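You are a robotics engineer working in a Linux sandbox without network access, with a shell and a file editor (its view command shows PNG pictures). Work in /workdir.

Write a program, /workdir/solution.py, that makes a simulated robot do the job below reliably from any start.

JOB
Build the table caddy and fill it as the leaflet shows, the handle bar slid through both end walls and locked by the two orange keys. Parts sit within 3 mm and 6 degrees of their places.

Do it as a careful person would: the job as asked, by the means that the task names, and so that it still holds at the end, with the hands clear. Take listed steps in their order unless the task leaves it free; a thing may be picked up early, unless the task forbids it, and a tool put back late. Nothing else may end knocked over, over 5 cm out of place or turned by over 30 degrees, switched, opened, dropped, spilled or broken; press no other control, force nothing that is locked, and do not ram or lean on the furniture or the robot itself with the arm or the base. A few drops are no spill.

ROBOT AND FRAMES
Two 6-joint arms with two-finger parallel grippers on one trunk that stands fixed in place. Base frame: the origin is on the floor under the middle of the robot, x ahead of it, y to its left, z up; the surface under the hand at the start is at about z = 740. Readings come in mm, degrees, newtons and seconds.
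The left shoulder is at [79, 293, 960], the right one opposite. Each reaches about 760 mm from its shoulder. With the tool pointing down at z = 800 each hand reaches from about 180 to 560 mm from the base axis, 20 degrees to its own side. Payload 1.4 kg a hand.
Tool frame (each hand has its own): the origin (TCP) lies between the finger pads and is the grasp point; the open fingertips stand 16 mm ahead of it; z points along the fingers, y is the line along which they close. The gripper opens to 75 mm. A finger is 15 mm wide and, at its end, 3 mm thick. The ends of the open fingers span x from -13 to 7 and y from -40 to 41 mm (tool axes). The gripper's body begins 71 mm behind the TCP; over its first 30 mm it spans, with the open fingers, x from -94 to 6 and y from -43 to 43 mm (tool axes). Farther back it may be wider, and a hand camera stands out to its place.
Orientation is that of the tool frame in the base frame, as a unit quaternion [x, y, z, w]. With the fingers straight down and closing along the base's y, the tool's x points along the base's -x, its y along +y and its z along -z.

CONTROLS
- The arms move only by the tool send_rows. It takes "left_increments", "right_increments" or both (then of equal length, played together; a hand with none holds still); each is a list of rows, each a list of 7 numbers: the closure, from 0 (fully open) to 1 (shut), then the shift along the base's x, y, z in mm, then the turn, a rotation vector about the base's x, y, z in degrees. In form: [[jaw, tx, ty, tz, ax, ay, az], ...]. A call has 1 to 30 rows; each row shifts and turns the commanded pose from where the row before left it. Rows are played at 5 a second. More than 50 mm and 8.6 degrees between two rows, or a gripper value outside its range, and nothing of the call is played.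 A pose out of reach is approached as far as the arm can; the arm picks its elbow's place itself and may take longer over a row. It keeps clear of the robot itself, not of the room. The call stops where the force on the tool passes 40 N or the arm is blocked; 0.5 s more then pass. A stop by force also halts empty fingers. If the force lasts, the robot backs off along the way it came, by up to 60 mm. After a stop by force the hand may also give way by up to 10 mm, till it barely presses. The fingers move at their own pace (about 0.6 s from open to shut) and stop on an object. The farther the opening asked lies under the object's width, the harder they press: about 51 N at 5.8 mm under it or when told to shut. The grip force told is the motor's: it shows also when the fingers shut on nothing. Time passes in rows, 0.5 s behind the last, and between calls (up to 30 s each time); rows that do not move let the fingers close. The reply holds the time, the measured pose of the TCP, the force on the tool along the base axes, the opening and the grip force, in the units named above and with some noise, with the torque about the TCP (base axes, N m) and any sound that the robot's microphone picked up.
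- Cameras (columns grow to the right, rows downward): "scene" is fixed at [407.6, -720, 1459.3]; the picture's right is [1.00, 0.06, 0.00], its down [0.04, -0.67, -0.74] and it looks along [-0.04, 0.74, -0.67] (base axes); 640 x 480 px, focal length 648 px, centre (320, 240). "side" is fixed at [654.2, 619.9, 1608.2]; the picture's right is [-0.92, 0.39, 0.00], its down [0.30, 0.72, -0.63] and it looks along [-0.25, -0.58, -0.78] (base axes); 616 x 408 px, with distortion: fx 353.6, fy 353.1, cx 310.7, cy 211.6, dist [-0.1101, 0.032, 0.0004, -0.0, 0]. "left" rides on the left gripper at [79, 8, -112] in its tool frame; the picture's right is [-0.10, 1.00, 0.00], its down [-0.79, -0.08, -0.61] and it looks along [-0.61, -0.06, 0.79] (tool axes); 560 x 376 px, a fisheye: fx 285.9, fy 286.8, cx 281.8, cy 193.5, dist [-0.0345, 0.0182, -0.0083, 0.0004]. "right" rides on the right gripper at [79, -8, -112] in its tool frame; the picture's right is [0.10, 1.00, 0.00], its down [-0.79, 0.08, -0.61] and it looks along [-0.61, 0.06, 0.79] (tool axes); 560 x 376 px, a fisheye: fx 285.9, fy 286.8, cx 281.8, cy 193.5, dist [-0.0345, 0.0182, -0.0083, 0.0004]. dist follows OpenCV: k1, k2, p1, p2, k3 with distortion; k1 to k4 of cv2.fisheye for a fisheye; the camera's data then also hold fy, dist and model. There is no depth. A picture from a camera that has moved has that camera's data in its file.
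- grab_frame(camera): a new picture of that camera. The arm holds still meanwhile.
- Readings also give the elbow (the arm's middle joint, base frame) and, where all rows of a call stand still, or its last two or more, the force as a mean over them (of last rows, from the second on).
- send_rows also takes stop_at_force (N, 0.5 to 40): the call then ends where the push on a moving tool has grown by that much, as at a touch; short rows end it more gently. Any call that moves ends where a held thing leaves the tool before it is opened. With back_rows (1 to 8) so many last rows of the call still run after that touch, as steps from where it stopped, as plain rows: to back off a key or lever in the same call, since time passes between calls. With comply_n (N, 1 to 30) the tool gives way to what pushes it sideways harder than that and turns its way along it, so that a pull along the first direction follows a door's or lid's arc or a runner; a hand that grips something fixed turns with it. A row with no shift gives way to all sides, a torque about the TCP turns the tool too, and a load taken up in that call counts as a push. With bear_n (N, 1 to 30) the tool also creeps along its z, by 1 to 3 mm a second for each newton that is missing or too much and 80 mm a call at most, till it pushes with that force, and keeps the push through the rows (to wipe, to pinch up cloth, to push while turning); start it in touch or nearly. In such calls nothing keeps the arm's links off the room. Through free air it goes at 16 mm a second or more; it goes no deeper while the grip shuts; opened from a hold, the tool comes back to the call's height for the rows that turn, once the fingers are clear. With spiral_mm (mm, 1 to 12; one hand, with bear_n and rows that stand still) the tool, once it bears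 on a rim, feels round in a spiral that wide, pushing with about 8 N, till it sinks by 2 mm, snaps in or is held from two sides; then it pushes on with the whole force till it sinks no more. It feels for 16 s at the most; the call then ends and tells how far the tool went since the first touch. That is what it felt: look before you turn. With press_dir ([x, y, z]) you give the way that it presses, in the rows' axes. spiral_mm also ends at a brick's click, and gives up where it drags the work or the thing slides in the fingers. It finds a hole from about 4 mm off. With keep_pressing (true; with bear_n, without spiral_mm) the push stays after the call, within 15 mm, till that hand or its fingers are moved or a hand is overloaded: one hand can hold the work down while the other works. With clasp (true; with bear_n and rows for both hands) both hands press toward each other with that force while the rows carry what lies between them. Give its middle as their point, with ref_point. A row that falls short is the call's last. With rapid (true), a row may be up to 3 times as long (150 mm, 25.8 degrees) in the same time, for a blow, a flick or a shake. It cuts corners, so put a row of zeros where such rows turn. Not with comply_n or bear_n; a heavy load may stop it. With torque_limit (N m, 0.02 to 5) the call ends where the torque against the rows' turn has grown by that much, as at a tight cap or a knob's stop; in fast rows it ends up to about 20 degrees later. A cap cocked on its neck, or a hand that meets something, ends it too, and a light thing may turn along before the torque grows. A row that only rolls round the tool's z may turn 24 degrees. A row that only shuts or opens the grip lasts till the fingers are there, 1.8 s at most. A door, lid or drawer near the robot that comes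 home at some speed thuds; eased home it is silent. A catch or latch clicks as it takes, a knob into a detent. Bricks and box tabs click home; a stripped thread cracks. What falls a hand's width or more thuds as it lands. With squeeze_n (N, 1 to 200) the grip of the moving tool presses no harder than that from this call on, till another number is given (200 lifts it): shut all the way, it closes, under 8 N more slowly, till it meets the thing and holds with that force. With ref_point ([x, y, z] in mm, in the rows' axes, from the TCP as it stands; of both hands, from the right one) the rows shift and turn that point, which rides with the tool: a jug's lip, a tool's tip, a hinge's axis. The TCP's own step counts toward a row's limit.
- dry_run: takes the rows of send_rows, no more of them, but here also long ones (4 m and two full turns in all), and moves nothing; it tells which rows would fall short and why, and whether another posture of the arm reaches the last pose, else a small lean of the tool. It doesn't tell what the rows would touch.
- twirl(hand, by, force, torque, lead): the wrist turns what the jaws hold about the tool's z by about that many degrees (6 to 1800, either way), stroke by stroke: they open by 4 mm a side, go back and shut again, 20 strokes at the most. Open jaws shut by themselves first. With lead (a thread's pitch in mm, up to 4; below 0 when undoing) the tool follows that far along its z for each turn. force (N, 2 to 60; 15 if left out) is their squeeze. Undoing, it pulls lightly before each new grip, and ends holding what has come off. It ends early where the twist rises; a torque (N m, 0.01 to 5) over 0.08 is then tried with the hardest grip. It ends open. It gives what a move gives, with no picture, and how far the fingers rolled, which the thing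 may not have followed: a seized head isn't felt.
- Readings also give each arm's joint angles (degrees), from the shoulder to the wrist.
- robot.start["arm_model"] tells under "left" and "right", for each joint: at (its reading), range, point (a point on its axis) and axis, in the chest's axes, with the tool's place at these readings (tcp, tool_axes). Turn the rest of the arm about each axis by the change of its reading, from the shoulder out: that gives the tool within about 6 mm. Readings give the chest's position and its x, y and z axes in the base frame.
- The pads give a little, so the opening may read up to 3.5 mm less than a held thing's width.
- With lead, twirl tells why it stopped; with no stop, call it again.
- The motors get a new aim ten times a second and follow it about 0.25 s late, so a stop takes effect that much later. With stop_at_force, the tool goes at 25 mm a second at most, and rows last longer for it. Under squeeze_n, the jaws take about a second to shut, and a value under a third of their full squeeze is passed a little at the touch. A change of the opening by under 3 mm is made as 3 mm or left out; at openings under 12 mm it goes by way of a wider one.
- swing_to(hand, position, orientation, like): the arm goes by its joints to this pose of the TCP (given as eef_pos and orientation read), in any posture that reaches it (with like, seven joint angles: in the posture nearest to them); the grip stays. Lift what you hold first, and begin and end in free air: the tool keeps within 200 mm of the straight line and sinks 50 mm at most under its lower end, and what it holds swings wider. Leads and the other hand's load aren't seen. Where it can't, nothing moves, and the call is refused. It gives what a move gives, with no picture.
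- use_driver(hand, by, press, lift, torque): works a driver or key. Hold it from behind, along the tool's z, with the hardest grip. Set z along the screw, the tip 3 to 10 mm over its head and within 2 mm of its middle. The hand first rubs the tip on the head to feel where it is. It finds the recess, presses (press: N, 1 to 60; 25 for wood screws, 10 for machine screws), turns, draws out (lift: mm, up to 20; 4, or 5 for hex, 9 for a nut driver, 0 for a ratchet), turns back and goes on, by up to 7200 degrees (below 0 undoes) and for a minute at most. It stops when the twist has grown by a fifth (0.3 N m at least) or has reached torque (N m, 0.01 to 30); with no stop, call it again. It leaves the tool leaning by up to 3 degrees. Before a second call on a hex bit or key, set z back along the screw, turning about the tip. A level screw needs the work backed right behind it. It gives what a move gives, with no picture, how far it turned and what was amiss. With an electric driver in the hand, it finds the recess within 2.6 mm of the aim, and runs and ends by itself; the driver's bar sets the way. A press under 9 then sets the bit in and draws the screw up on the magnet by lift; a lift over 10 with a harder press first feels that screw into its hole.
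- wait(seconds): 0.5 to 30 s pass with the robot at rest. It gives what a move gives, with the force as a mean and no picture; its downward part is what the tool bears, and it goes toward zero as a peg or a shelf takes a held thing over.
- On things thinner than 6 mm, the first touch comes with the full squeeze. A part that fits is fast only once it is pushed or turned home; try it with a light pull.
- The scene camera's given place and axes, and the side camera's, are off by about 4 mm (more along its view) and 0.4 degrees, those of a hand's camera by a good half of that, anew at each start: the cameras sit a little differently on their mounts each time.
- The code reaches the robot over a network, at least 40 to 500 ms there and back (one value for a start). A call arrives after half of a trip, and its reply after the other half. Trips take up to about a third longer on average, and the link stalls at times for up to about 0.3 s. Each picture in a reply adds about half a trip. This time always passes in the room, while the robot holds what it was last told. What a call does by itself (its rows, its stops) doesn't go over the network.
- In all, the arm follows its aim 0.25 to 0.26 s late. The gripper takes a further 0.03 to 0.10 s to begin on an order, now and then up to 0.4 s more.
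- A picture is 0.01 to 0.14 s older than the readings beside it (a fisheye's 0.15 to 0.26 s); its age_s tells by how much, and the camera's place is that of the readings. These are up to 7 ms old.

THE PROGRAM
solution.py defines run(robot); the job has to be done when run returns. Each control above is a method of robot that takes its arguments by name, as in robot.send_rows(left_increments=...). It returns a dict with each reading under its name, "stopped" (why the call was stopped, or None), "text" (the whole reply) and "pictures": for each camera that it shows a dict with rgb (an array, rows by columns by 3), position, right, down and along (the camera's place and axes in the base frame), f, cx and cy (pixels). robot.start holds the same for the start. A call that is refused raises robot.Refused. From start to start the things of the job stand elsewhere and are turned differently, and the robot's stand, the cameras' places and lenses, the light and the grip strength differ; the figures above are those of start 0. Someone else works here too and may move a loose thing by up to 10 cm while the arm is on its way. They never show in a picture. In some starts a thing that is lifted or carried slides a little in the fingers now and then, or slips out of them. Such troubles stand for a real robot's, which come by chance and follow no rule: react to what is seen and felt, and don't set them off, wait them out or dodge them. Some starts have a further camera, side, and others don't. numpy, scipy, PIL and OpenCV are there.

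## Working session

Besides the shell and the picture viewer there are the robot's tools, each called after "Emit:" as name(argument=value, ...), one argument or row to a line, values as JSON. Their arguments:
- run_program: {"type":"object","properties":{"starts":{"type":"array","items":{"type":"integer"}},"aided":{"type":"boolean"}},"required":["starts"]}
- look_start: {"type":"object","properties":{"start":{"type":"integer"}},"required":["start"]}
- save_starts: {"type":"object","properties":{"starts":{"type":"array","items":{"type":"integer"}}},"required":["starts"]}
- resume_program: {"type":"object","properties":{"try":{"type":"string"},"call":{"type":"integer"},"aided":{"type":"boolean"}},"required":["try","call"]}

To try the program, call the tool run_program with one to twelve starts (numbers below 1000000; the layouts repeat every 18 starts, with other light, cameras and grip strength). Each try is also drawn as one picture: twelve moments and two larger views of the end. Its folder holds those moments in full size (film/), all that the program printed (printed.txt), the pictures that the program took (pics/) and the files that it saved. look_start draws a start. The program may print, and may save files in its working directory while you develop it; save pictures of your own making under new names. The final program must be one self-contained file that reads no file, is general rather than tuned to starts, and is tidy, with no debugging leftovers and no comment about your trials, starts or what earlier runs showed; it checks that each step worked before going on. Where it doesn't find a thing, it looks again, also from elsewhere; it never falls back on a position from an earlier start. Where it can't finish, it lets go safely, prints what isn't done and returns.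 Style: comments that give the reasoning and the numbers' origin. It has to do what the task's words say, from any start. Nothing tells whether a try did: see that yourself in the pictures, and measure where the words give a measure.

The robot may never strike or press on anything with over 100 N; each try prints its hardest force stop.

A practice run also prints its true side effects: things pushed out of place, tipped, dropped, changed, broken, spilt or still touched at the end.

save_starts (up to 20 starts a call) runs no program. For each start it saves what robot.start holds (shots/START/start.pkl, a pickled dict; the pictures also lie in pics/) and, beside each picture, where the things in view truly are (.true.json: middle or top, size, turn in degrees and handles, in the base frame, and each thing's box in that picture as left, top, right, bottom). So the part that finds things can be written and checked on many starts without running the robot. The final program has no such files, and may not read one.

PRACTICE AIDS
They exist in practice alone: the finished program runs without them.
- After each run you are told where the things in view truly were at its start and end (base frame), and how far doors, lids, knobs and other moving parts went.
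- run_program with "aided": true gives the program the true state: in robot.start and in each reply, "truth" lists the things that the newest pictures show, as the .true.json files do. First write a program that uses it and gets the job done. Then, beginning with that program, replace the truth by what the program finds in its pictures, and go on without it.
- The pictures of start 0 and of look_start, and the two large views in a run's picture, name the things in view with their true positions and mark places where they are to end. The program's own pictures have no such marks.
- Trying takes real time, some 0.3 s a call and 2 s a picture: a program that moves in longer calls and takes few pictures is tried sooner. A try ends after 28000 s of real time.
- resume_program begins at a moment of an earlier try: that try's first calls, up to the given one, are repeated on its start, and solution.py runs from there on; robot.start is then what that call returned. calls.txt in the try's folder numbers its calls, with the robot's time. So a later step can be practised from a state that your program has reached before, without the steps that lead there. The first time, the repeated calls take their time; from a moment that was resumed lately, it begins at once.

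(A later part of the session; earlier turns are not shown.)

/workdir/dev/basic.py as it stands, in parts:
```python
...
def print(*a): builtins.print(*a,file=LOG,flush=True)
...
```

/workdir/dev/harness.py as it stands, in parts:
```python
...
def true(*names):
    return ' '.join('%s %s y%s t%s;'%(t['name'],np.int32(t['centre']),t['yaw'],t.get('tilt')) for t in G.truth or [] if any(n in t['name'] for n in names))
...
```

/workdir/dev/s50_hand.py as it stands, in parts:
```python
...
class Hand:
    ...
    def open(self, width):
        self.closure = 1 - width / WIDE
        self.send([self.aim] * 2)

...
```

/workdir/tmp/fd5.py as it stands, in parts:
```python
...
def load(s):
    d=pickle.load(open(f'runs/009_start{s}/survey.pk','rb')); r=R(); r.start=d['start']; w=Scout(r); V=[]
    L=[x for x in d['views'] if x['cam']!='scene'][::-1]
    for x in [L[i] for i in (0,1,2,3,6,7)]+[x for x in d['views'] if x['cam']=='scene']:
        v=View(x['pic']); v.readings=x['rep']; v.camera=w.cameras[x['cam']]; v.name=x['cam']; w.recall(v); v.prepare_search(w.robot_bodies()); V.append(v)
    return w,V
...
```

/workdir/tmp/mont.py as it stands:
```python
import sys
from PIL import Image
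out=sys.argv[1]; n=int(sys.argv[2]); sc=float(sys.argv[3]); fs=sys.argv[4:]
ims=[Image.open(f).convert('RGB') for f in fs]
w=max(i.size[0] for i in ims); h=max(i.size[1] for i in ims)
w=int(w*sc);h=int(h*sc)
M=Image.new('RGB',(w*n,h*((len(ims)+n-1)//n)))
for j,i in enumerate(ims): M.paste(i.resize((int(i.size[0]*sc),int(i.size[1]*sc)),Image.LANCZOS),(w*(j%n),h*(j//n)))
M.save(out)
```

```bash
cd /workdir && cat dev/s25_find.py dev/tools.py; cat solution.py; cat runs/020_start4/log.txt | grep -v "look " | head -150
```

```text
from s20_view import *
from scipy import fft

# ---------------------------------------------------------------- searching the table

CELL = 3.5
AREA = np.stack(np.meshgrid(np.arange(170, 780, CELL), np.arange(-480, 660, CELL), indexing="ij"), -1)   # all that the arms reach


def peaks(score, count, apart):
    """Indices of the highest cells that lie at least `apart` cells from each other."""
    score, found = score.copy(), []
    for _ in range(count):
        i, j = np.unravel_index(np.argmax(score), score.shape)
        found.append((i, j))
        score[max(i - apart, 0):i + apart + 1, max(j - apart, 0):j + apart + 1] = -np.inf
    return found


def stencil(bodies):
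    """Weighted points (x, y, z, paint, weight) for a stand and the sheets in it: each has its paint on it and not around it."""
    points, floor = [], put(bodies[0][1], (0, 0, bodies[0][0].high))[2]
    for shape, place in bodies:
        upright = shape.axes[2, 2] == 0
        inner = np.pad(shape.mask[::16, ::16], 6)   # cells of 2 mm
        weights = inner / inner.sum()
        band = cv2.dilate(inner, cv2.getStructuringElement(cv2.MORPH_ELLIPSE, (11, 11))) - inner
        weights -= (0.3 if upright else 0.8) * band / band.sum()   # behind an upright sheet there may well be another
        rows, columns = np.nonzero(weights)
        spots = put(place @ shape.axes, np.c_[shape.box[0, :2] + 2 * (np.c_[columns, rows] - 6), np.full(len(rows), 0 if upright else shape.high)])
        shown = spots[:, 2] > floor - 0.1
        if upright:
            spots[:, 2] = floor + 7 + 14 * ((spots[:, 2] - floor) // 14)   # in layers
        points.append(np.c_[spots, np.full(len(spots), shape.paint), weights[rows, columns] / weights[inner > 0][shown[inner[rows, columns] > 0]].sum()][shown])
    return np.vstack(points) / (1, 1, 1, 1, len(bodies))


def stencil_guesses(views, bodies, allowed):
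    """Where on the table each picture best matches these bodies: (score, view, pose), best first."""
    points = stencil(bodies)
    layers, layer = np.unique(points[:, 2:4], axis=0, return_inverse=True)
    size, yaws = (210, 360), np.arange(-180, 180, 7.5)   # AREA with a margin, so that nothing wraps round
    evidence = fft.rfft2(np.float32([[view.sees(at) * (view.lookup(view.match, int(paint), at) - 0.3) for height, paint in layers
                                      for at in [view.pixels(np.dstack([AREA, np.full(allowed.shape, height)]))]] for view in views]), size)
    best, which = np.zeros((2, len(views)) + allowed.shape)
    for yaw in yaws:
        kernel = np.zeros((len(layers),) + size, np.float32)
        np.add.at(kernel, (layer, *np.int32(np.round(-points[:, :3] @ rot(Z, yaw)[:2].T / CELL)).T), points[:, 4])
        score = fft.irfft2(np.einsum("vlij,lij->vij", evidence, fft.rfft2(kernel)), size)[:, :allowed.shape[0], :allowed.shape[1]] * allowed
        which[score > best] = yaw
        best = np.maximum(best, score)
    return sorted([(scores[cell], view, level(*AREA[cell], 0, turns[cell])) for view, scores, turns in zip(views, best, which)
                   for cell in peaks(scores, 3, 10) if scores[cell] > 0.15], key=lambda guess: -guess[0])


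def bottle_scores(views, shape, spots, hiding):
    """How much each spot looks like this bottle's place: edges along its outline and its paint within, over all views."""
    (radius, low), (_, high) = shape.profiles[0][1:3]
    cap = shape.profiles[1][1]
    # (radius, height, angle from the side that faces the camera, whether the edge runs upright)
    marks = np.array([(radius, z, side * 90, 1) for z in np.linspace(10, high - 4, 6) for side in (1, -1)]
                     + [(radius, low, angle, 0) for angle in (-60, -35, -12, 12, 35, 60)]
                     + [(*cap, angle, 0) for angle in (-160, -125, -50, 0, 50, 125, 160)]
                     + [(*shape.profiles[1][0], angle, 0) for angle in (-45, 0, 45)])
    feet = np.c_[spots, np.full(len(spots), TABLE)]
    total, weight = np.zeros((2, len(spots)))
    for view in views:
        toward = view.pose[:3, 3] - feet
        angle = np.arctan2(toward[:, 1:2], toward[:, :1]) + np.radians(marks[:, 2])
        outward = np.stack([np.cos(angle), np.sin(angle), 0 * angle], -1)
        edge, seen = view.edge_evidence(feet[:, None] + marks[:, :1] * outward + marks[:, 1:2] * Z,
                                        np.where(marks[:, 3:] > 0, Z, np.cross(Z, outward)))
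        core = feet[:, None] + np.array([(0, 0, 14), (0, 0, 55), (0, 0, cap[1] - 3), (11, 0, 35), (-11, 0, 35), (0, 11, 35), (0, -11, 35)])
        at = view.pixels(core)
        paint = np.sum(view.lookup(view.match, shape.paint, at) * view.sees(at), 1) / np.maximum(view.sees(at).sum(1), 1)
        share = seen.mean(1) * np.minimum(1, 1.5 * view.focal[0] / np.linalg.norm(toward, axis=1))
        share *= view.cast(hiding, unit(40 * Z - toward))[0] > np.linalg.norm(toward, axis=1)
        total += share * paint ** 2 * (np.sum(edge * seen, 1) / np.maximum(seen.sum(1), 1) + 0.25 * (shape.paint != WHITE))
        weight += share
    return total / (weight + 0.5)


def bottle_guesses(views, shape, allowed, hiding, count):
    middles = np.dstack([AREA, np.full(allowed.shape, TABLE + 45)])
    painted = [view.lookup(view.match, shape.paint, at) * view.sees(at) for view in views for at in [view.pixels(middles)]]
    worth, scores = allowed & (np.max(painted, 0) > 0.4), np.zeros(allowed.shape)
    scores[worth] = bottle_scores(views, shape, AREA[worth], hiding)
    return [(scores[cell], level(*AREA[cell], TABLE)) for cell in peaks(scores, count, 9)]


def table_front(views, before):
    """The x of the table's near edge: the line along y, at the table's height, on which all views show an edge."""
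    xs = np.arange(130, before, 1.5)
    points = np.stack(np.meshgrid(xs, np.arange(-250, 400, 6.0), TABLE, indexing="ij"), -1)[:, :, 0]
    found = [view.edge_evidence(points, Y) for view in views]
    score = sum(np.sum(edge * seen, 1) for edge, seen in found) / (sum(seen.sum(1) for _, seen in found) + 40)
    return xs[np.argmax(score)], score.max()
"""dev only: drawing"""
import pickle
from s20_view import *
def save(f,im): cv2.imwrite(f,np.ascontiguousarray(np.uint8(np.clip(im,0,255))[...,::-1]))
def draw(v,s=2,crop=None,rot180=None,text=''):
    im=cv2.resize(np.uint8(255*(v.raw/255)**.8),None,fx=s,fy=s,interpolation=cv2.INTER_CUBIC)
    def P(p): return tuple(np.int32(np.round(((p+.5)*s-.5)*16)).tolist())
    for e in v.fitted:
        for i,p in enumerate(e['at']):
            c=(0,255,255) if e['found'][i] else (255,0,0) if e['trust'][i]<.3 else (255,0,255)
            cv2.circle(im,P(p),int(6*s),c,-1,cv2.LINE_AA,4)
    if v.fisheye if rot180 is None else rot180: im=np.ascontiguousarray(im[::-1,::-1])
    if crop: im=np.ascontiguousarray(im[int(crop[1]*s):int(crop[3]*s),int(crop[0]*s):int(crop[2]*s)])
    for i,t in enumerate(text.split('\n')): cv2.putText(im,t,(4,16+16*i),0,.5,(255,255,0),1,cv2.LINE_AA)
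    return im
def mont(ims,n):
    h=max(i.shape[0] for i in ims); w=max(i.shape[1] for i in ims); M=np.zeros((h*((len(ims)+n-1)//n),w*n,3),np.uint8)
    for j,i in enumerate(ims): M[h*(j//n):h*(j//n)+i.shape[0],w*(j%n):w*(j%n)+i.shape[1]]=i
    return M
def rectify(v,T,ru,rv_,s=6):
    U,V=np.meshgrid(np.arange(ru[0],ru[1],1/s),np.arange(rv_[1],rv_[0],-1/s))
    uv=np.float32(v.pixels(put(T,np.stack([U,V,0*U],-1))))
    im=np.uint8(255*np.clip(cv2.remap(v.raw,uv,None,cv2.INTER_CUBIC)/255,0,1)**.75)
    for a in range(int(np.ceil(ru[0]/5))*5,int(ru[1]),5):
        x=int(round((a-ru[0])*s))
        if a%10==0: cv2.putText(im,str(a),(x-8,12),0,0.4,(255,0,255),1)
        for b in range(int(np.ceil(rv_[0]/5))*5,int(rv_[1]),5):
            y=int(round((rv_[1]-b)*s)); cv2.circle(im,(x,y),1 if a%10==0 and b%10==0 else 0,(0,255,255),-1)
    for b in range(int(np.ceil(rv_[0]/10))*10,int(rv_[1]),10):
        y=int(round((rv_[1]-b)*s)); cv2.putText(im,str(b),(2,y+4),0,0.4,(255,0,255),1)
    return im
import sys; sys.path.insert(0,'/workdir/dev')
from harness import *
@main
def run(robot):
    w=restore(robot,'/workdir/runs/020_start4/ck/311.pk'); 
    for p in w.ends: p.entry=80
    for p in w.keys: p.entry=27
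    w.bar.entry=148; w.bar.shape=BAR
    w.fit_sheet(w.ends[1],Seat(w.base,level(-56,0,0,90)),[48,26]); checkpoint(w,'end')
    w.fit_bar(); checkpoint(w,'bar'); log(true('bar','base'))
    side=np.sign(w.bar.local()[0,3])
    w.fit_key(w.keys[0],side); checkpoint(w,'key'); log(true('bar','key'))
    w.fit_key(w.keys[1],-side); checkpoint(w,'key'); log(true('bar','key'))
[20 29s]    guess right rack [ 485.  -217.5] -90 0.78 F
[20 29s]    guess left rack [464.  195.5] -90 0.74 F
[20 29s]    guess key block [ 376.5 -336.5] -90 0.68 F
[20 29s]    guess base [338.   13.5] 0 0.63 F
[20 29s]    slots [91.9 97. ] F
[20 29s]    guess handle bar [ 317. -179.] -90 0.77 F
[20 29s]    guess salt shaker [(np.float64(0.47), array([250.5, 157. ])), (np.float64(0.19), array([663.5, 279.5])), (np.float64(0.18), array([208.5, 139.5]))] F
[20 29s]    guess pepper shaker [(np.float64(0.82), array([348.5, 388. ])), (np.float64(0.21), array([296. , 552.5])), (np.float64(0.19), array([219., 297.]))] F
[20 29s]    guess sauce bottle [(np.float64(0.77), array([250.5, 276. ])), (np.float64(0.16), array([257.5, 311. ])), (np.float64(0.09), array([229.5, 241. ]))] F
[20 29s]    guess mustard bottle [(np.float64(0.86), array([425.5, 377.5])), (np.float64(0.16), array([411.5, 342.5])), (np.float64(0.15), array([439.5, 412.5]))] F
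[20 29s] CHECKPOINT 20 survey
[20 29s] side wall left [ 0.  0. 31.] [ 0.  0. -1.] F
[26 50s]    guess sauce bottle [(np.float64(0.71), array([254., 276.])), (np.float64(0.17), array([219. , 272.5])), (np.float64(0.12), array([226. , 237.5]))] F
[43 84s] gate 8.5 [ 0.51 -0.77 12.97  0.01 -0.19 -0.09] [ 0.91 -0.29  7.28 -0.19 -0.14  0.06] F [1.3, -0.9, 9.5]
[47 87s]    seen [-0.26 -0.26  4.31 -0.2   0.02  0.07] F
[54 97s] gate 8.5 [ 0.29 -0.31 11.71 -0.18 -0.02  0.1 ] [ 0.16  0.16  4.32  0.21  0.17 -0.03] F [-0.6, 0.3, 1.2]
[59 102s] home [ 0.16 -0.05  0.   -0.09  0.21  0.07] F
[62 109s] CHECKPOINT 62 side wall
[62 109s] tabbed divider left [ 0.  0. 31.] [ 0.  0. -1.] F
[68 119s]    guess sauce bottle [(np.float64(0.71), array([254., 276.])), (np.float64(0.17), array([229.5, 241. ])), (np.float64(0.12), array([271.5, 311. ]))] F
[83 147s] gate 8.5 [ 0.23 -0.33 12.32  0.03 -0.   -0.2 ] [-0.15  0.07  3.6  -0.04 -0.07 -0.09] F [0.6, -0.1, 1.1]
[88 152s] home [ 0.    0.15  0.08 -0.08  0.01 -0.05] F
[91 159s] CHECKPOINT 91 tabbed divider
[91 159s] side wall left [ 0.  0. 31.] [ 0.  0. -1.] F
[110 195s] gate 8.5 [ 0.08 -0.27 12.33 -0.02 -0.   -0.12] [-0.59 -0.47  4.42 -0.13  0.04 -0.04] F [-1.9, 0.6, 1.7]
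[115 200s] home [-0.39 -0.02 -0.25  0.12  0.16  0.01] F
[118 208s] CHECKPOINT 118 side wall
[118 208s] cross divider right [28.43 -0.   41.66] [-0.64  0.   -0.77] F
[141 257s] gate 48 [-0.23  0.49 52.34  0.1   0.04  0.09] [ 0.2   0.02 42.57 -0.04 -0.08 -0.04] F [-0.4, -0.5, 1.2]
[151 270s] gate 26 [-0.4  -0.63 29.88 -0.19 -0.04  0.09] [ 0.31 -1.08 19.35 -0.45 -0.2  -0.17] F [-0.8, -1.5, 0.3]
[156 276s] home [-0.7   0.46  0.18  0.02  0.64  0.04] F
[159 282s] CHECKPOINT 159 cross
[159 282s] salt shaker left [ 0.    0.   82.45] [ 0.  0. -1.] F
[178 321s] gate 48 [ 0.51 -0.41 51.42 -0.03 -0.03 -0.17] [ 0.26 -0.8  42.19 -0.3  -0.04 -0.08] F [0.1, 0.6, 0.6]
[183 329s] home [ 2.87 -0.37 -0.6  -0.12  0.13 -0.32] F
[186 335s] CHECKPOINT 186 salt shaker
[186 335s] caddy base [339   8 746] y180.0 t0; salt shaker [309 -22 792] y81.0 t0;
[186 335s] pepper shaker left [-1.56  0.   82.33] [ 0.16  0.   -0.99] F
[195 350s]    guess pepper shaker [(np.float64(0.57), array([348.5, 388. ])), (np.float64(0.19), array([383.5, 388. ])), (np.float64(0.11), array([366., 423.]))] F
[210 378s] gate 48 [ 1.66 -0.03 53.26 -0.01 -0.21  0.09] [-0.31 -0.58 42.52  0.04 -0.03 -0.09] F [-0.4, 0.1, 0.5]
[215 386s] home [ 0.17 -0.89  1.17  0.03  0.57 -0.08] F
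[218 393s] CHECKPOINT 218 pepper shaker
[218 393s] caddy base [339   8 746] y180.0 t0; pepper shaker [367 -22 792] y82.0 t0;
[218 393s] sauce bottle left [ 0.    0.   91.95] [ 0.  0. -1.] F
[236 428s] gate 48 [-0.31 -0.58 51.24 -0.01  0.12 -0.23] [ 0.59  1.03 44.16  0.07 -0.16 -0.03] F [0.3, 0.9, 1.0]
[241 436s] home [-0.39 -0.07 -0.51 -0.1   0.23 -0.05] F
[244 442s] CHECKPOINT 244 sauce bottle
[244 442s] caddy base [339   8 746] y180.0 t0; sauce bottle [312  35 803] y51.0 t0;
[244 442s] mustard bottle left [-1.56  0.   91.83] [ 0.16  0.   -0.99] F
[266 486s] gate 48 [-0.66  0.46 51.49  0.04  0.09 -0.13] [-0.02 -0.28 42.49  0.09  0.09 -0.17] F [0.0, 0.5, 1.1]
[271 494s] home [ 0.3  -0.29 -0.72  0.06  0.12 -0.14] F
[274 500s] CHECKPOINT 274 mustard bottle
[274 500s] caddy base [339   8 746] y180.0 t0; mustard bottle [367  36 803] y-106.0 t0;
[274 500s] end wall right [  2.76  -0.   122.61] [-0.28  0.   -0.96] F
[296 548s] gate 48 [-0.13  0.94 53.42  0.08  0.03 -0.  ] [ 0.26  0.21 44.1  -0.02 -0.09  0.12] F [0.9, 1.1, 1.0]
[303 557s] gate 26 [ 0.56  0.09 29.87 -0.04 -0.06  0.03] [ 0.12 -0.89 20.02  0.02  0.02  0.16] F [1.7, 1.2, 0.4]
[308 564s] home [-0.01 -0.16 -0.11 -0.15  0.03  0.06] F
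[311 570s] CHECKPOINT 311 end wall
[311 570s] end wall right [  2.76  -0.   122.61] [-0.28  0.   -0.96] F
[323 599s] Traceback (most recent call last):
  File "/workdir/dev/harness.py", line 54, in run
    try: body(Proxy(robot))
         ~~~~^^^^^^^^^^^^^^
  File "solution.py", line 9, in run
    for p,x in zip(w.ends,(56,-56)): w.fit_part(p,level(x,0,0,90),[48,26]); checkpoint(w,p.name)
                                     ~~~~~~~~~~^^^^^^^^^^^^^^^^^^^^^^^^^^^
  File "/workdir/dev/s85_build.py", line 51, in fit_part
    seat = self.hover(hand, seat, [self.base] + [thing for thing in self.things if thing.parent is self.base])
  File "/workdir/dev/s80_hold.py", line 82, in hover
    self.go(hand, hand.solve(tools[2]))
    ~~~~~~~^^^^^^^^^^^^^^^^^^^^^^^^^^^^
  File "/workdir/dev/s70_shop.py", line 118, in go
    raise Trouble(f"no free way for the {hand.side} hand")
s50_hand.Trouble: no free way for the right hand

[323 599s] real 644 s
```

```bash
cd /workdir && cat runs/023_start4/log.txt | cut -c1-220 | tail -70; cat tmp/truth.py; ls runs/023_start4
```

```text
[431 761s]    seen [-33.09   0.3    0.05  -0.01   0.11  -0.15]
[434 765s]   look l leftra:94 rightr:58 keyblo:93 handle:77 key:33 key:45 base:98 sidewa:89 tabbed:46 sidewa:50 crossd:72 endwal:75 endwal:90 saltsh:78 pepper:53 sauceb:47 mustar:65
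[436 767s]   look r leftra:89 rightr:99 endwal:94 pepper:12 handle:82 mustar:25
[436 767s] slid 22 [-22.42   0.14  -0.08   0.14   0.13   0.04] [332.47   9.21]
[439 772s]   look l leftra:94 rightr:58 keyblo:65 handle:82 key:51 key:40 base:98 sidewa:85 tabbed:38 sidewa:50 crossd:73 endwal:78 endwal:56 saltsh:78 pepper:39 sauceb:45 mustar:79
[441 774s]   look r leftra:88 rightr:99 endwal:79 pepper:10 handle:74 mustar:44
[441 774s] slid 4 [-3.88  0.11 -0.1   0.08  0.23  0.12] [332.6    9.32]
[444 780s] CHECKPOINT 444 bar
[444 780s] caddy base [339   8 746] y180.0 t0; handle bar [343   8 877] y179.0 t0;
[444 780s] key right [-2.76  0.   29.61] [ 0.28  0.   -0.96]
[448 787s]   look r rightr:100 keyblo:93 key:100 key:86
[452 793s]   look r rightr:97 keyblo:89 key:100 key:95
[460 815s]   look l leftra:89 rightr:100 base:100 sidewa:90 endwal:95 pepper:20 mustar:77 handle:98 key:100
[462 817s]   look r leftra:98 base:100 sidewa:73 tabbed:57 sidewa:75 crossd:0 endwal:73 endwal:79 saltsh:74 pepper:42 sauceb:0 mustar:14 handle:93 key:100
[465 822s]   look l leftra:86 rightr:100 base:100 sidewa:90 endwal:96 pepper:18 mustar:75 handle:100 key:100
[467 824s]   look r leftra:91 base:97 sidewa:82 tabbed:55 sidewa:75 crossd:7 endwal:65 endwal:88 saltsh:74 pepper:37 sauceb:10 mustar:28 handle:89
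[469 828s] gate 17 [ 0.39  0.   20.17  0.15  0.15  0.  ] [-0.51 -0.32 14.38  0.09  0.09 -0.08] F [2.9, 1.6, 1.0]
[472 832s]   look l leftra:88 rightr:100 base:100 sidewa:88 endwal:96 pepper:11 mustar:76 handle:97
[474 834s]   look r leftra:100 base:100 sidewa:84 tabbed:56 sidewa:65 crossd:28 endwal:72 endwal:80 saltsh:73 pepper:38 sauceb:26 mustar:26 handle:88 key:11
[474 834s] home [ 0.9  -0.01  0.25 -0.15 -0.08 -0.05]
[474 834s] spare 5.078358223393039
[477 838s]   look l leftra:88 rightr:100 endwal:95 pepper:17 base:100 sidewa:80 mustar:73 handle:98
[479 840s]   look r leftra:98 base:100 sidewa:77 tabbed:56 sidewa:68 crossd:31 endwal:61 endwal:82 saltsh:70 pepper:42 sauceb:21 mustar:20 handle:90 key:0
[479 840s] pushed [-0.01 -0.02  0.3  -0.13 -0.23  0.1 ] [  1.35  -0.3  125.02]
[482 847s] CHECKPOINT 482 key
[482 847s] handle bar [340   8 877] y179.0 t0; orange key [402   7 886] y89.0 t0; orange key [ 407 -345  770] y-90.0 t0;
[482 847s] key right [-1.39  0.   29.9 ] [ 0.14  0.   -0.99]
[487 858s]   look r rightr:85 keyblo:86
[490 862s]   look r rightr:75 keyblo:88 key:80
[498 882s]   look l leftra:97 rightr:62 keyblo:96 base:97 sidewa:83 tabbed:48 sidewa:45 crossd:90 endwal:88 endwal:74 pepper:33 sauceb:67 mustar:77 handle:88 key:100 key:97
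[500 885s]   look r leftra:98 base:88 sidewa:78 tabbed:20 sidewa:7 crossd:14 endwal:77 endwal:16 saltsh:50 pepper:22 sauceb:31 mustar:60 handle:78 key:98 key:100
[505 892s]   look l leftra:100 rightr:66 keyblo:100 base:93 sidewa:77 tabbed:51 sidewa:53 crossd:90 endwal:76 endwal:75 pepper:28 sauceb:77 mustar:70 handle:91 key:100 key:90
[507 894s]   look r leftra:96 base:90 sidewa:71 tabbed:25 sidewa:0 crossd:20 endwal:75 endwal:19 saltsh:51 pepper:48 sauceb:20 mustar:66 handle:81 key:92 key:100
[511 901s] gate 17 [-1.27 -0.03 24.34 -0.39 -0.09 -0.29] [-3.14  0.16 18.34 -0.28  0.27 -0.01] F [-1.4, -0.3, 30.5]
[513 902s]   look l leftra:100 rightr:46 keyblo:100 base:98 sidewa:77 tabbed:55 sidewa:48 crossd:100 endwal:71 endwal:70 pepper:21 sauceb:72 mustar:70 handle:88 key:100 key:16
[515 905s]   look r leftra:98 base:95 sidewa:72 tabbed:26 sidewa:25 crossd:12 endwal:68 endwal:0 saltsh:52 pepper:55 sauceb:23 mustar:62 handle:81 key:98 key:100
[515 905s]    seen [-0.15 -0.77 24.8  -1.15 -0.6   0.11]
[520 912s]   look l leftra:100 rightr:64 keyblo:100 base:95 sidewa:80 tabbed:61 sidewa:50 crossd:96 endwal:73 endwal:69 pepper:17 sauceb:72 mustar:69 handle:88 key:100 key:90
[522 914s]   look r leftra:98 base:92 sidewa:65 tabbed:28 crossd:22 endwal:73 endwal:20 saltsh:50 pepper:44 sauceb:22 mustar:51 handle:82 key:94 key:100
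[526 921s] gate 17 [-1.64 -0.36 22.63 -0.12  0.16 -0.03] [-2.02  0.23 18.89 -0.16  0.1  -0.01] F [0.4, -0.1, 39.5]
[528 922s]   look l leftra:100 rightr:42 keyblo:100 base:98 sidewa:87 tabbed:72 sidewa:51 crossd:93 endwal:67 endwal:69 pepper:10 sauceb:57 mustar:80 handle:93 key:96 key:35
[530 925s]   look r leftra:99 base:95 sidewa:76 tabbed:23 sidewa:25 crossd:12 endwal:68 endwal:1 saltsh:50 pepper:40 sauceb:17 mustar:74 handle:80 key:96 key:100
[530 925s]    seen [ 0.13 -0.94 25.12 -0.85 -0.82  0.1 ]
[535 932s]   look l leftra:94 rightr:46 keyblo:96 base:98 sidewa:77 tabbed:66 sidewa:54 crossd:86 endwal:72 endwal:71 pepper:14 sauceb:67 mustar:80 handle:94 key:96 key:73
[537 934s]   look r leftra:97 base:97 sidewa:74 tabbed:25 sidewa:12 crossd:16 endwal:72 endwal:5 saltsh:50 pepper:48 sauceb:27 mustar:63 handle:80 key:94 key:100
[541 941s] STOPPED stopped in row 4 (right hand): the force on the tool passed its limit at 44 N (the readings are from after the stop); the commanded pose is now the measured one
[541 941s] gate 17 [-0.34  0.17 22.11  0.03  0.11 -0.  ] [ 1.46 -1.04 28.31 -0.77 -1.03  0.01] F [-1.4, -1.3, 15.4]
[543 942s]   look l leftra:100 rightr:38 keyblo:96 base:98 sidewa:87 tabbed:66 sidewa:51 crossd:90 endwal:75 endwal:69 pepper:25 sauceb:70 mustar:77 handle:92 key:96 key:95
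[545 945s]   look r leftra:97 base:92 sidewa:65 tabbed:18 crossd:12 endwal:74 endwal:21 saltsh:50 pepper:48 sauceb:16 mustar:60 handle:81 key:98 key:100
[545 945s]    seen [-0.21 -0.61 26.82 -0.62 -0.48 -0.18]
[546 948s] STOPPED stopped in row 2 (right hand): the force on the tool passed its limit at 42 N (the readings are from after the stop); the commanded pose is now the measured one
[546 948s] Traceback (most recent call last):
  File "/workdir/dev/harness.py", line 54, in run
    try: body(Proxy(robot))
         ~~~~^^^^^^^^^^^^^^
  File "solution.py", line 13, in run
    w.fit_key(w.keys[1],-side); checkpoint(w,'key'); log(true('bar','key'))
    ~~~~~~~~~^^^^^^^^^^^^^^^^^
  File "/workdir/dev/s85_build.py", line 116, in fit_key
    self.pass_gate(hand, seat, out, 17)
    ~~~~~~~~~~~~~~^^^^^^^^^^^^^^^^^^^^^
  File "/workdir/dev/s85_build.py", line 26, in pass_gate
    hand.arrive(seat.tool(part, (gate + 4) * out), 1.0)
    ~~~~~~~~~~~^^^^^^^^^^^^^^^^^^^^^^^^^^^^^^^^^^^^^^^^
  File "/workdir/dev/s50_hand.py", line 107, in arrive
    raise Trouble(f"the {self.side} hand ran into something")
s50_hand.Trouble: the right hand ran into something

[546 948s] CHECKPOINT 546 failure
[546 948s] real 663 s
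import json,glob
SH={0:(0,0),1:(50,-50),2:(50,0),3:(100,50),4:(0,-50),5:(0,50),6:(50,-100),7:(0,50),8:(0,50),9:(50,50),10:(0,50),11:(50,0),12:(50,100),13:(100,-50),14:(0,-100),15:(50,50),16:(0,50),17:(100,50)}
def truth(s):
    T={}
    for f in glob.glob(f'/workdir/shots/{s%18}/pics/*.true.json'):
        for t in json.load(open(f))['things']: T[t['name']]=(*t['centre'],t['yaw'])
    return T
calls.txt
ck
film
film.png
log.txt
ov
pics
printed.txt
solution.py
```

View /workdir/start0/pics/000_scene.png

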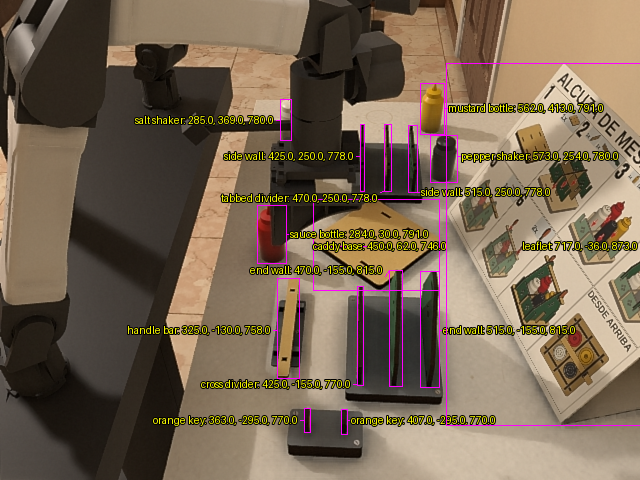

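```bash
cd /workdir && ls runs/023_start4/ov | tr '\n' ' '; python tmp/mont.py tmp/a.png 2 0.7 runs/023_start4/ov/465.png runs/023_start4/ov/467.png runs/023_start4/ov/505.png runs/023_start4/ov/507.png; cat runs/023_start4/printed.txt | tail -20; python - <<'E'
import json
d=json.load(open('/workdir/shots/4/pics/000_scene.true.json')) if True else 0
print(d.keys())
for t in d['things']: print(t)
E
```

```text
315.png 319.png 326.png 328.png 331.png 333.png 337.png 339.png 343.png 345.png 352.png 356.png 365.png 367.png 372.png 374.png 377.png 379.png 382.png 384.png 387.png 389.png 392.png 394.png 397.png 399.png 402.png 404.png 409.png 411.png 416.png 418.png 421.png 423.png 429.png 431.png 434.png 436.png 439.png 441.png 448.png 452.png 460.png 462.png 465.png 467.png 472.png 474.png 477.png 479.png 487.png 490.png 498.png 500.png 505.png 507.png 513.png 515.png 520.png 522.png 528.png 530.png 535.png 537.png 543.png 545.png dict_keys(['time_s', 'things'])
{'name': 'caddy base', 'centre': [339.0, 6.0, 746.0], 'size': [150.0, 150.0, 12.0], 'yaw': 180.0, 'tilt': 0, 'foot_top_z': [740.0, 752.0], 'box': [286, 240, 380, 299]}
{'name': 'side wall', 'centre': [425.0, 200.0, 778.0], 'size': [140.0, 6.0, 57.0], 'yaw': -90.0, 'tilt': 0, 'foot_top_z': [749.0, 806.0], 'box': [312, 289, 346, 360]}
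{'name': 'side wall', 'centre': [515.0, 200.0, 778.0], 'size': [140.0, 6.0, 57.0], 'yaw': -90.0, 'tilt': 0, 'foot_top_z': [749.0, 806.0], 'box': [264, 300, 294, 374]}
{'name': 'tabbed divider', 'centre': [470.0, 200.0, 778.0], 'size': [140.0, 6.0, 57.0], 'yaw': -90.0, 'tilt': 0, 'foot_top_z': [749.0, 806.0], 'box': [288, 294, 320, 367]}
{'name': 'cross divider', 'centre': [425.0, -205.0, 770.0], 'size': [140.0, 6.0, 48.0], 'yaw': -90.0, 'tilt': 0, 'foot_top_z': [746.0, 794.0], 'box': [249, 191, 271, 236]}
{'name': 'end wall', 'centre': [470.0, -205.0, 815.0], 'size': [140.0, 6.0, 138.0], 'yaw': -90.0, 'tilt': 0, 'foot_top_z': [746.0, 884.0], 'box': [229, 170, 251, 240]}
{'name': 'end wall', 'centre': [515.0, -205.0, 815.0], 'size': [140.0, 6.0, 138.0], 'yaw': -90.0, 'tilt': 0, 'foot_top_z': [746.0, 884.0], 'box': [210, 174, 230, 245]}
{'name': 'handle bar', 'centre': [325.0, -180.0, 758.0], 'size': [178.0, 16.0, 6.0], 'yaw': -90.0, 'tilt': 0, 'foot_top_z': [755.0, 761.0], 'box': [290, 197, 323, 238]}
{'name': 'orange key', 'centre': [363.0, -345.0, 770.0], 'size': [20.0, 6.0, 47.0], 'yaw': -90.0, 'tilt': 0, 'foot_top_z': [747.0, 794.0], 'box': [265, 172, 270, 185]}
{'name': 'orange key', 'centre': [407.0, -345.0, 770.0], 'size': [20.0, 6.0, 47.0], 'yaw': -90.0, 'tilt': 0, 'foot_top_z': [747.0, 794.0], 'box': [247, 175, 252, 189]}
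{'name': 'salt shaker', 'centre': [255.0, 154.0, 780.0], 'size': [42.0, 42.0, 81.0], 'yaw': 157.0, 'tilt': 0, 'foot_top_z': [740.0, 821.0], 'box': [391, 266, 415, 311]}
{'name': 'pepper shaker', 'centre': [354.0, 388.0, 780.0], 'size': [42.0, 42.0, 81.0], 'yaw': 112.0, 'tilt': 0, 'foot_top_z': [740.0, 821.0], 'box': [400, 363, 430, 415]}
{'name': 'sauce bottle', 'centre': [256.0, 274.0, 791.0], 'size': [42.0, 42.0, 102.0], 'yaw': 112.0, 'tilt': 0, 'foot_top_z': [740.0, 842.0], 'box': [421, 298, 449, 352]}
{'name': 'mustard bottle', 'centre': [429.0, 376.0, 791.0], 'size': [42.0, 42.0, 102.0], 'yaw': -60.0, 'tilt': 0, 'foot_top_z': [740.0, 842.0], 'box': [354, 365, 383, 423]}
{'name': 'leaflet', 'centre': [723.0, 84.0, 873.0], 'size': [420.0, 193.0, 265.0], 'yaw': -96.0, 'tilt': 0, 'foot_top_z': [740.0, 1005.0], 'box': [80, 157, 217, 446]}
```

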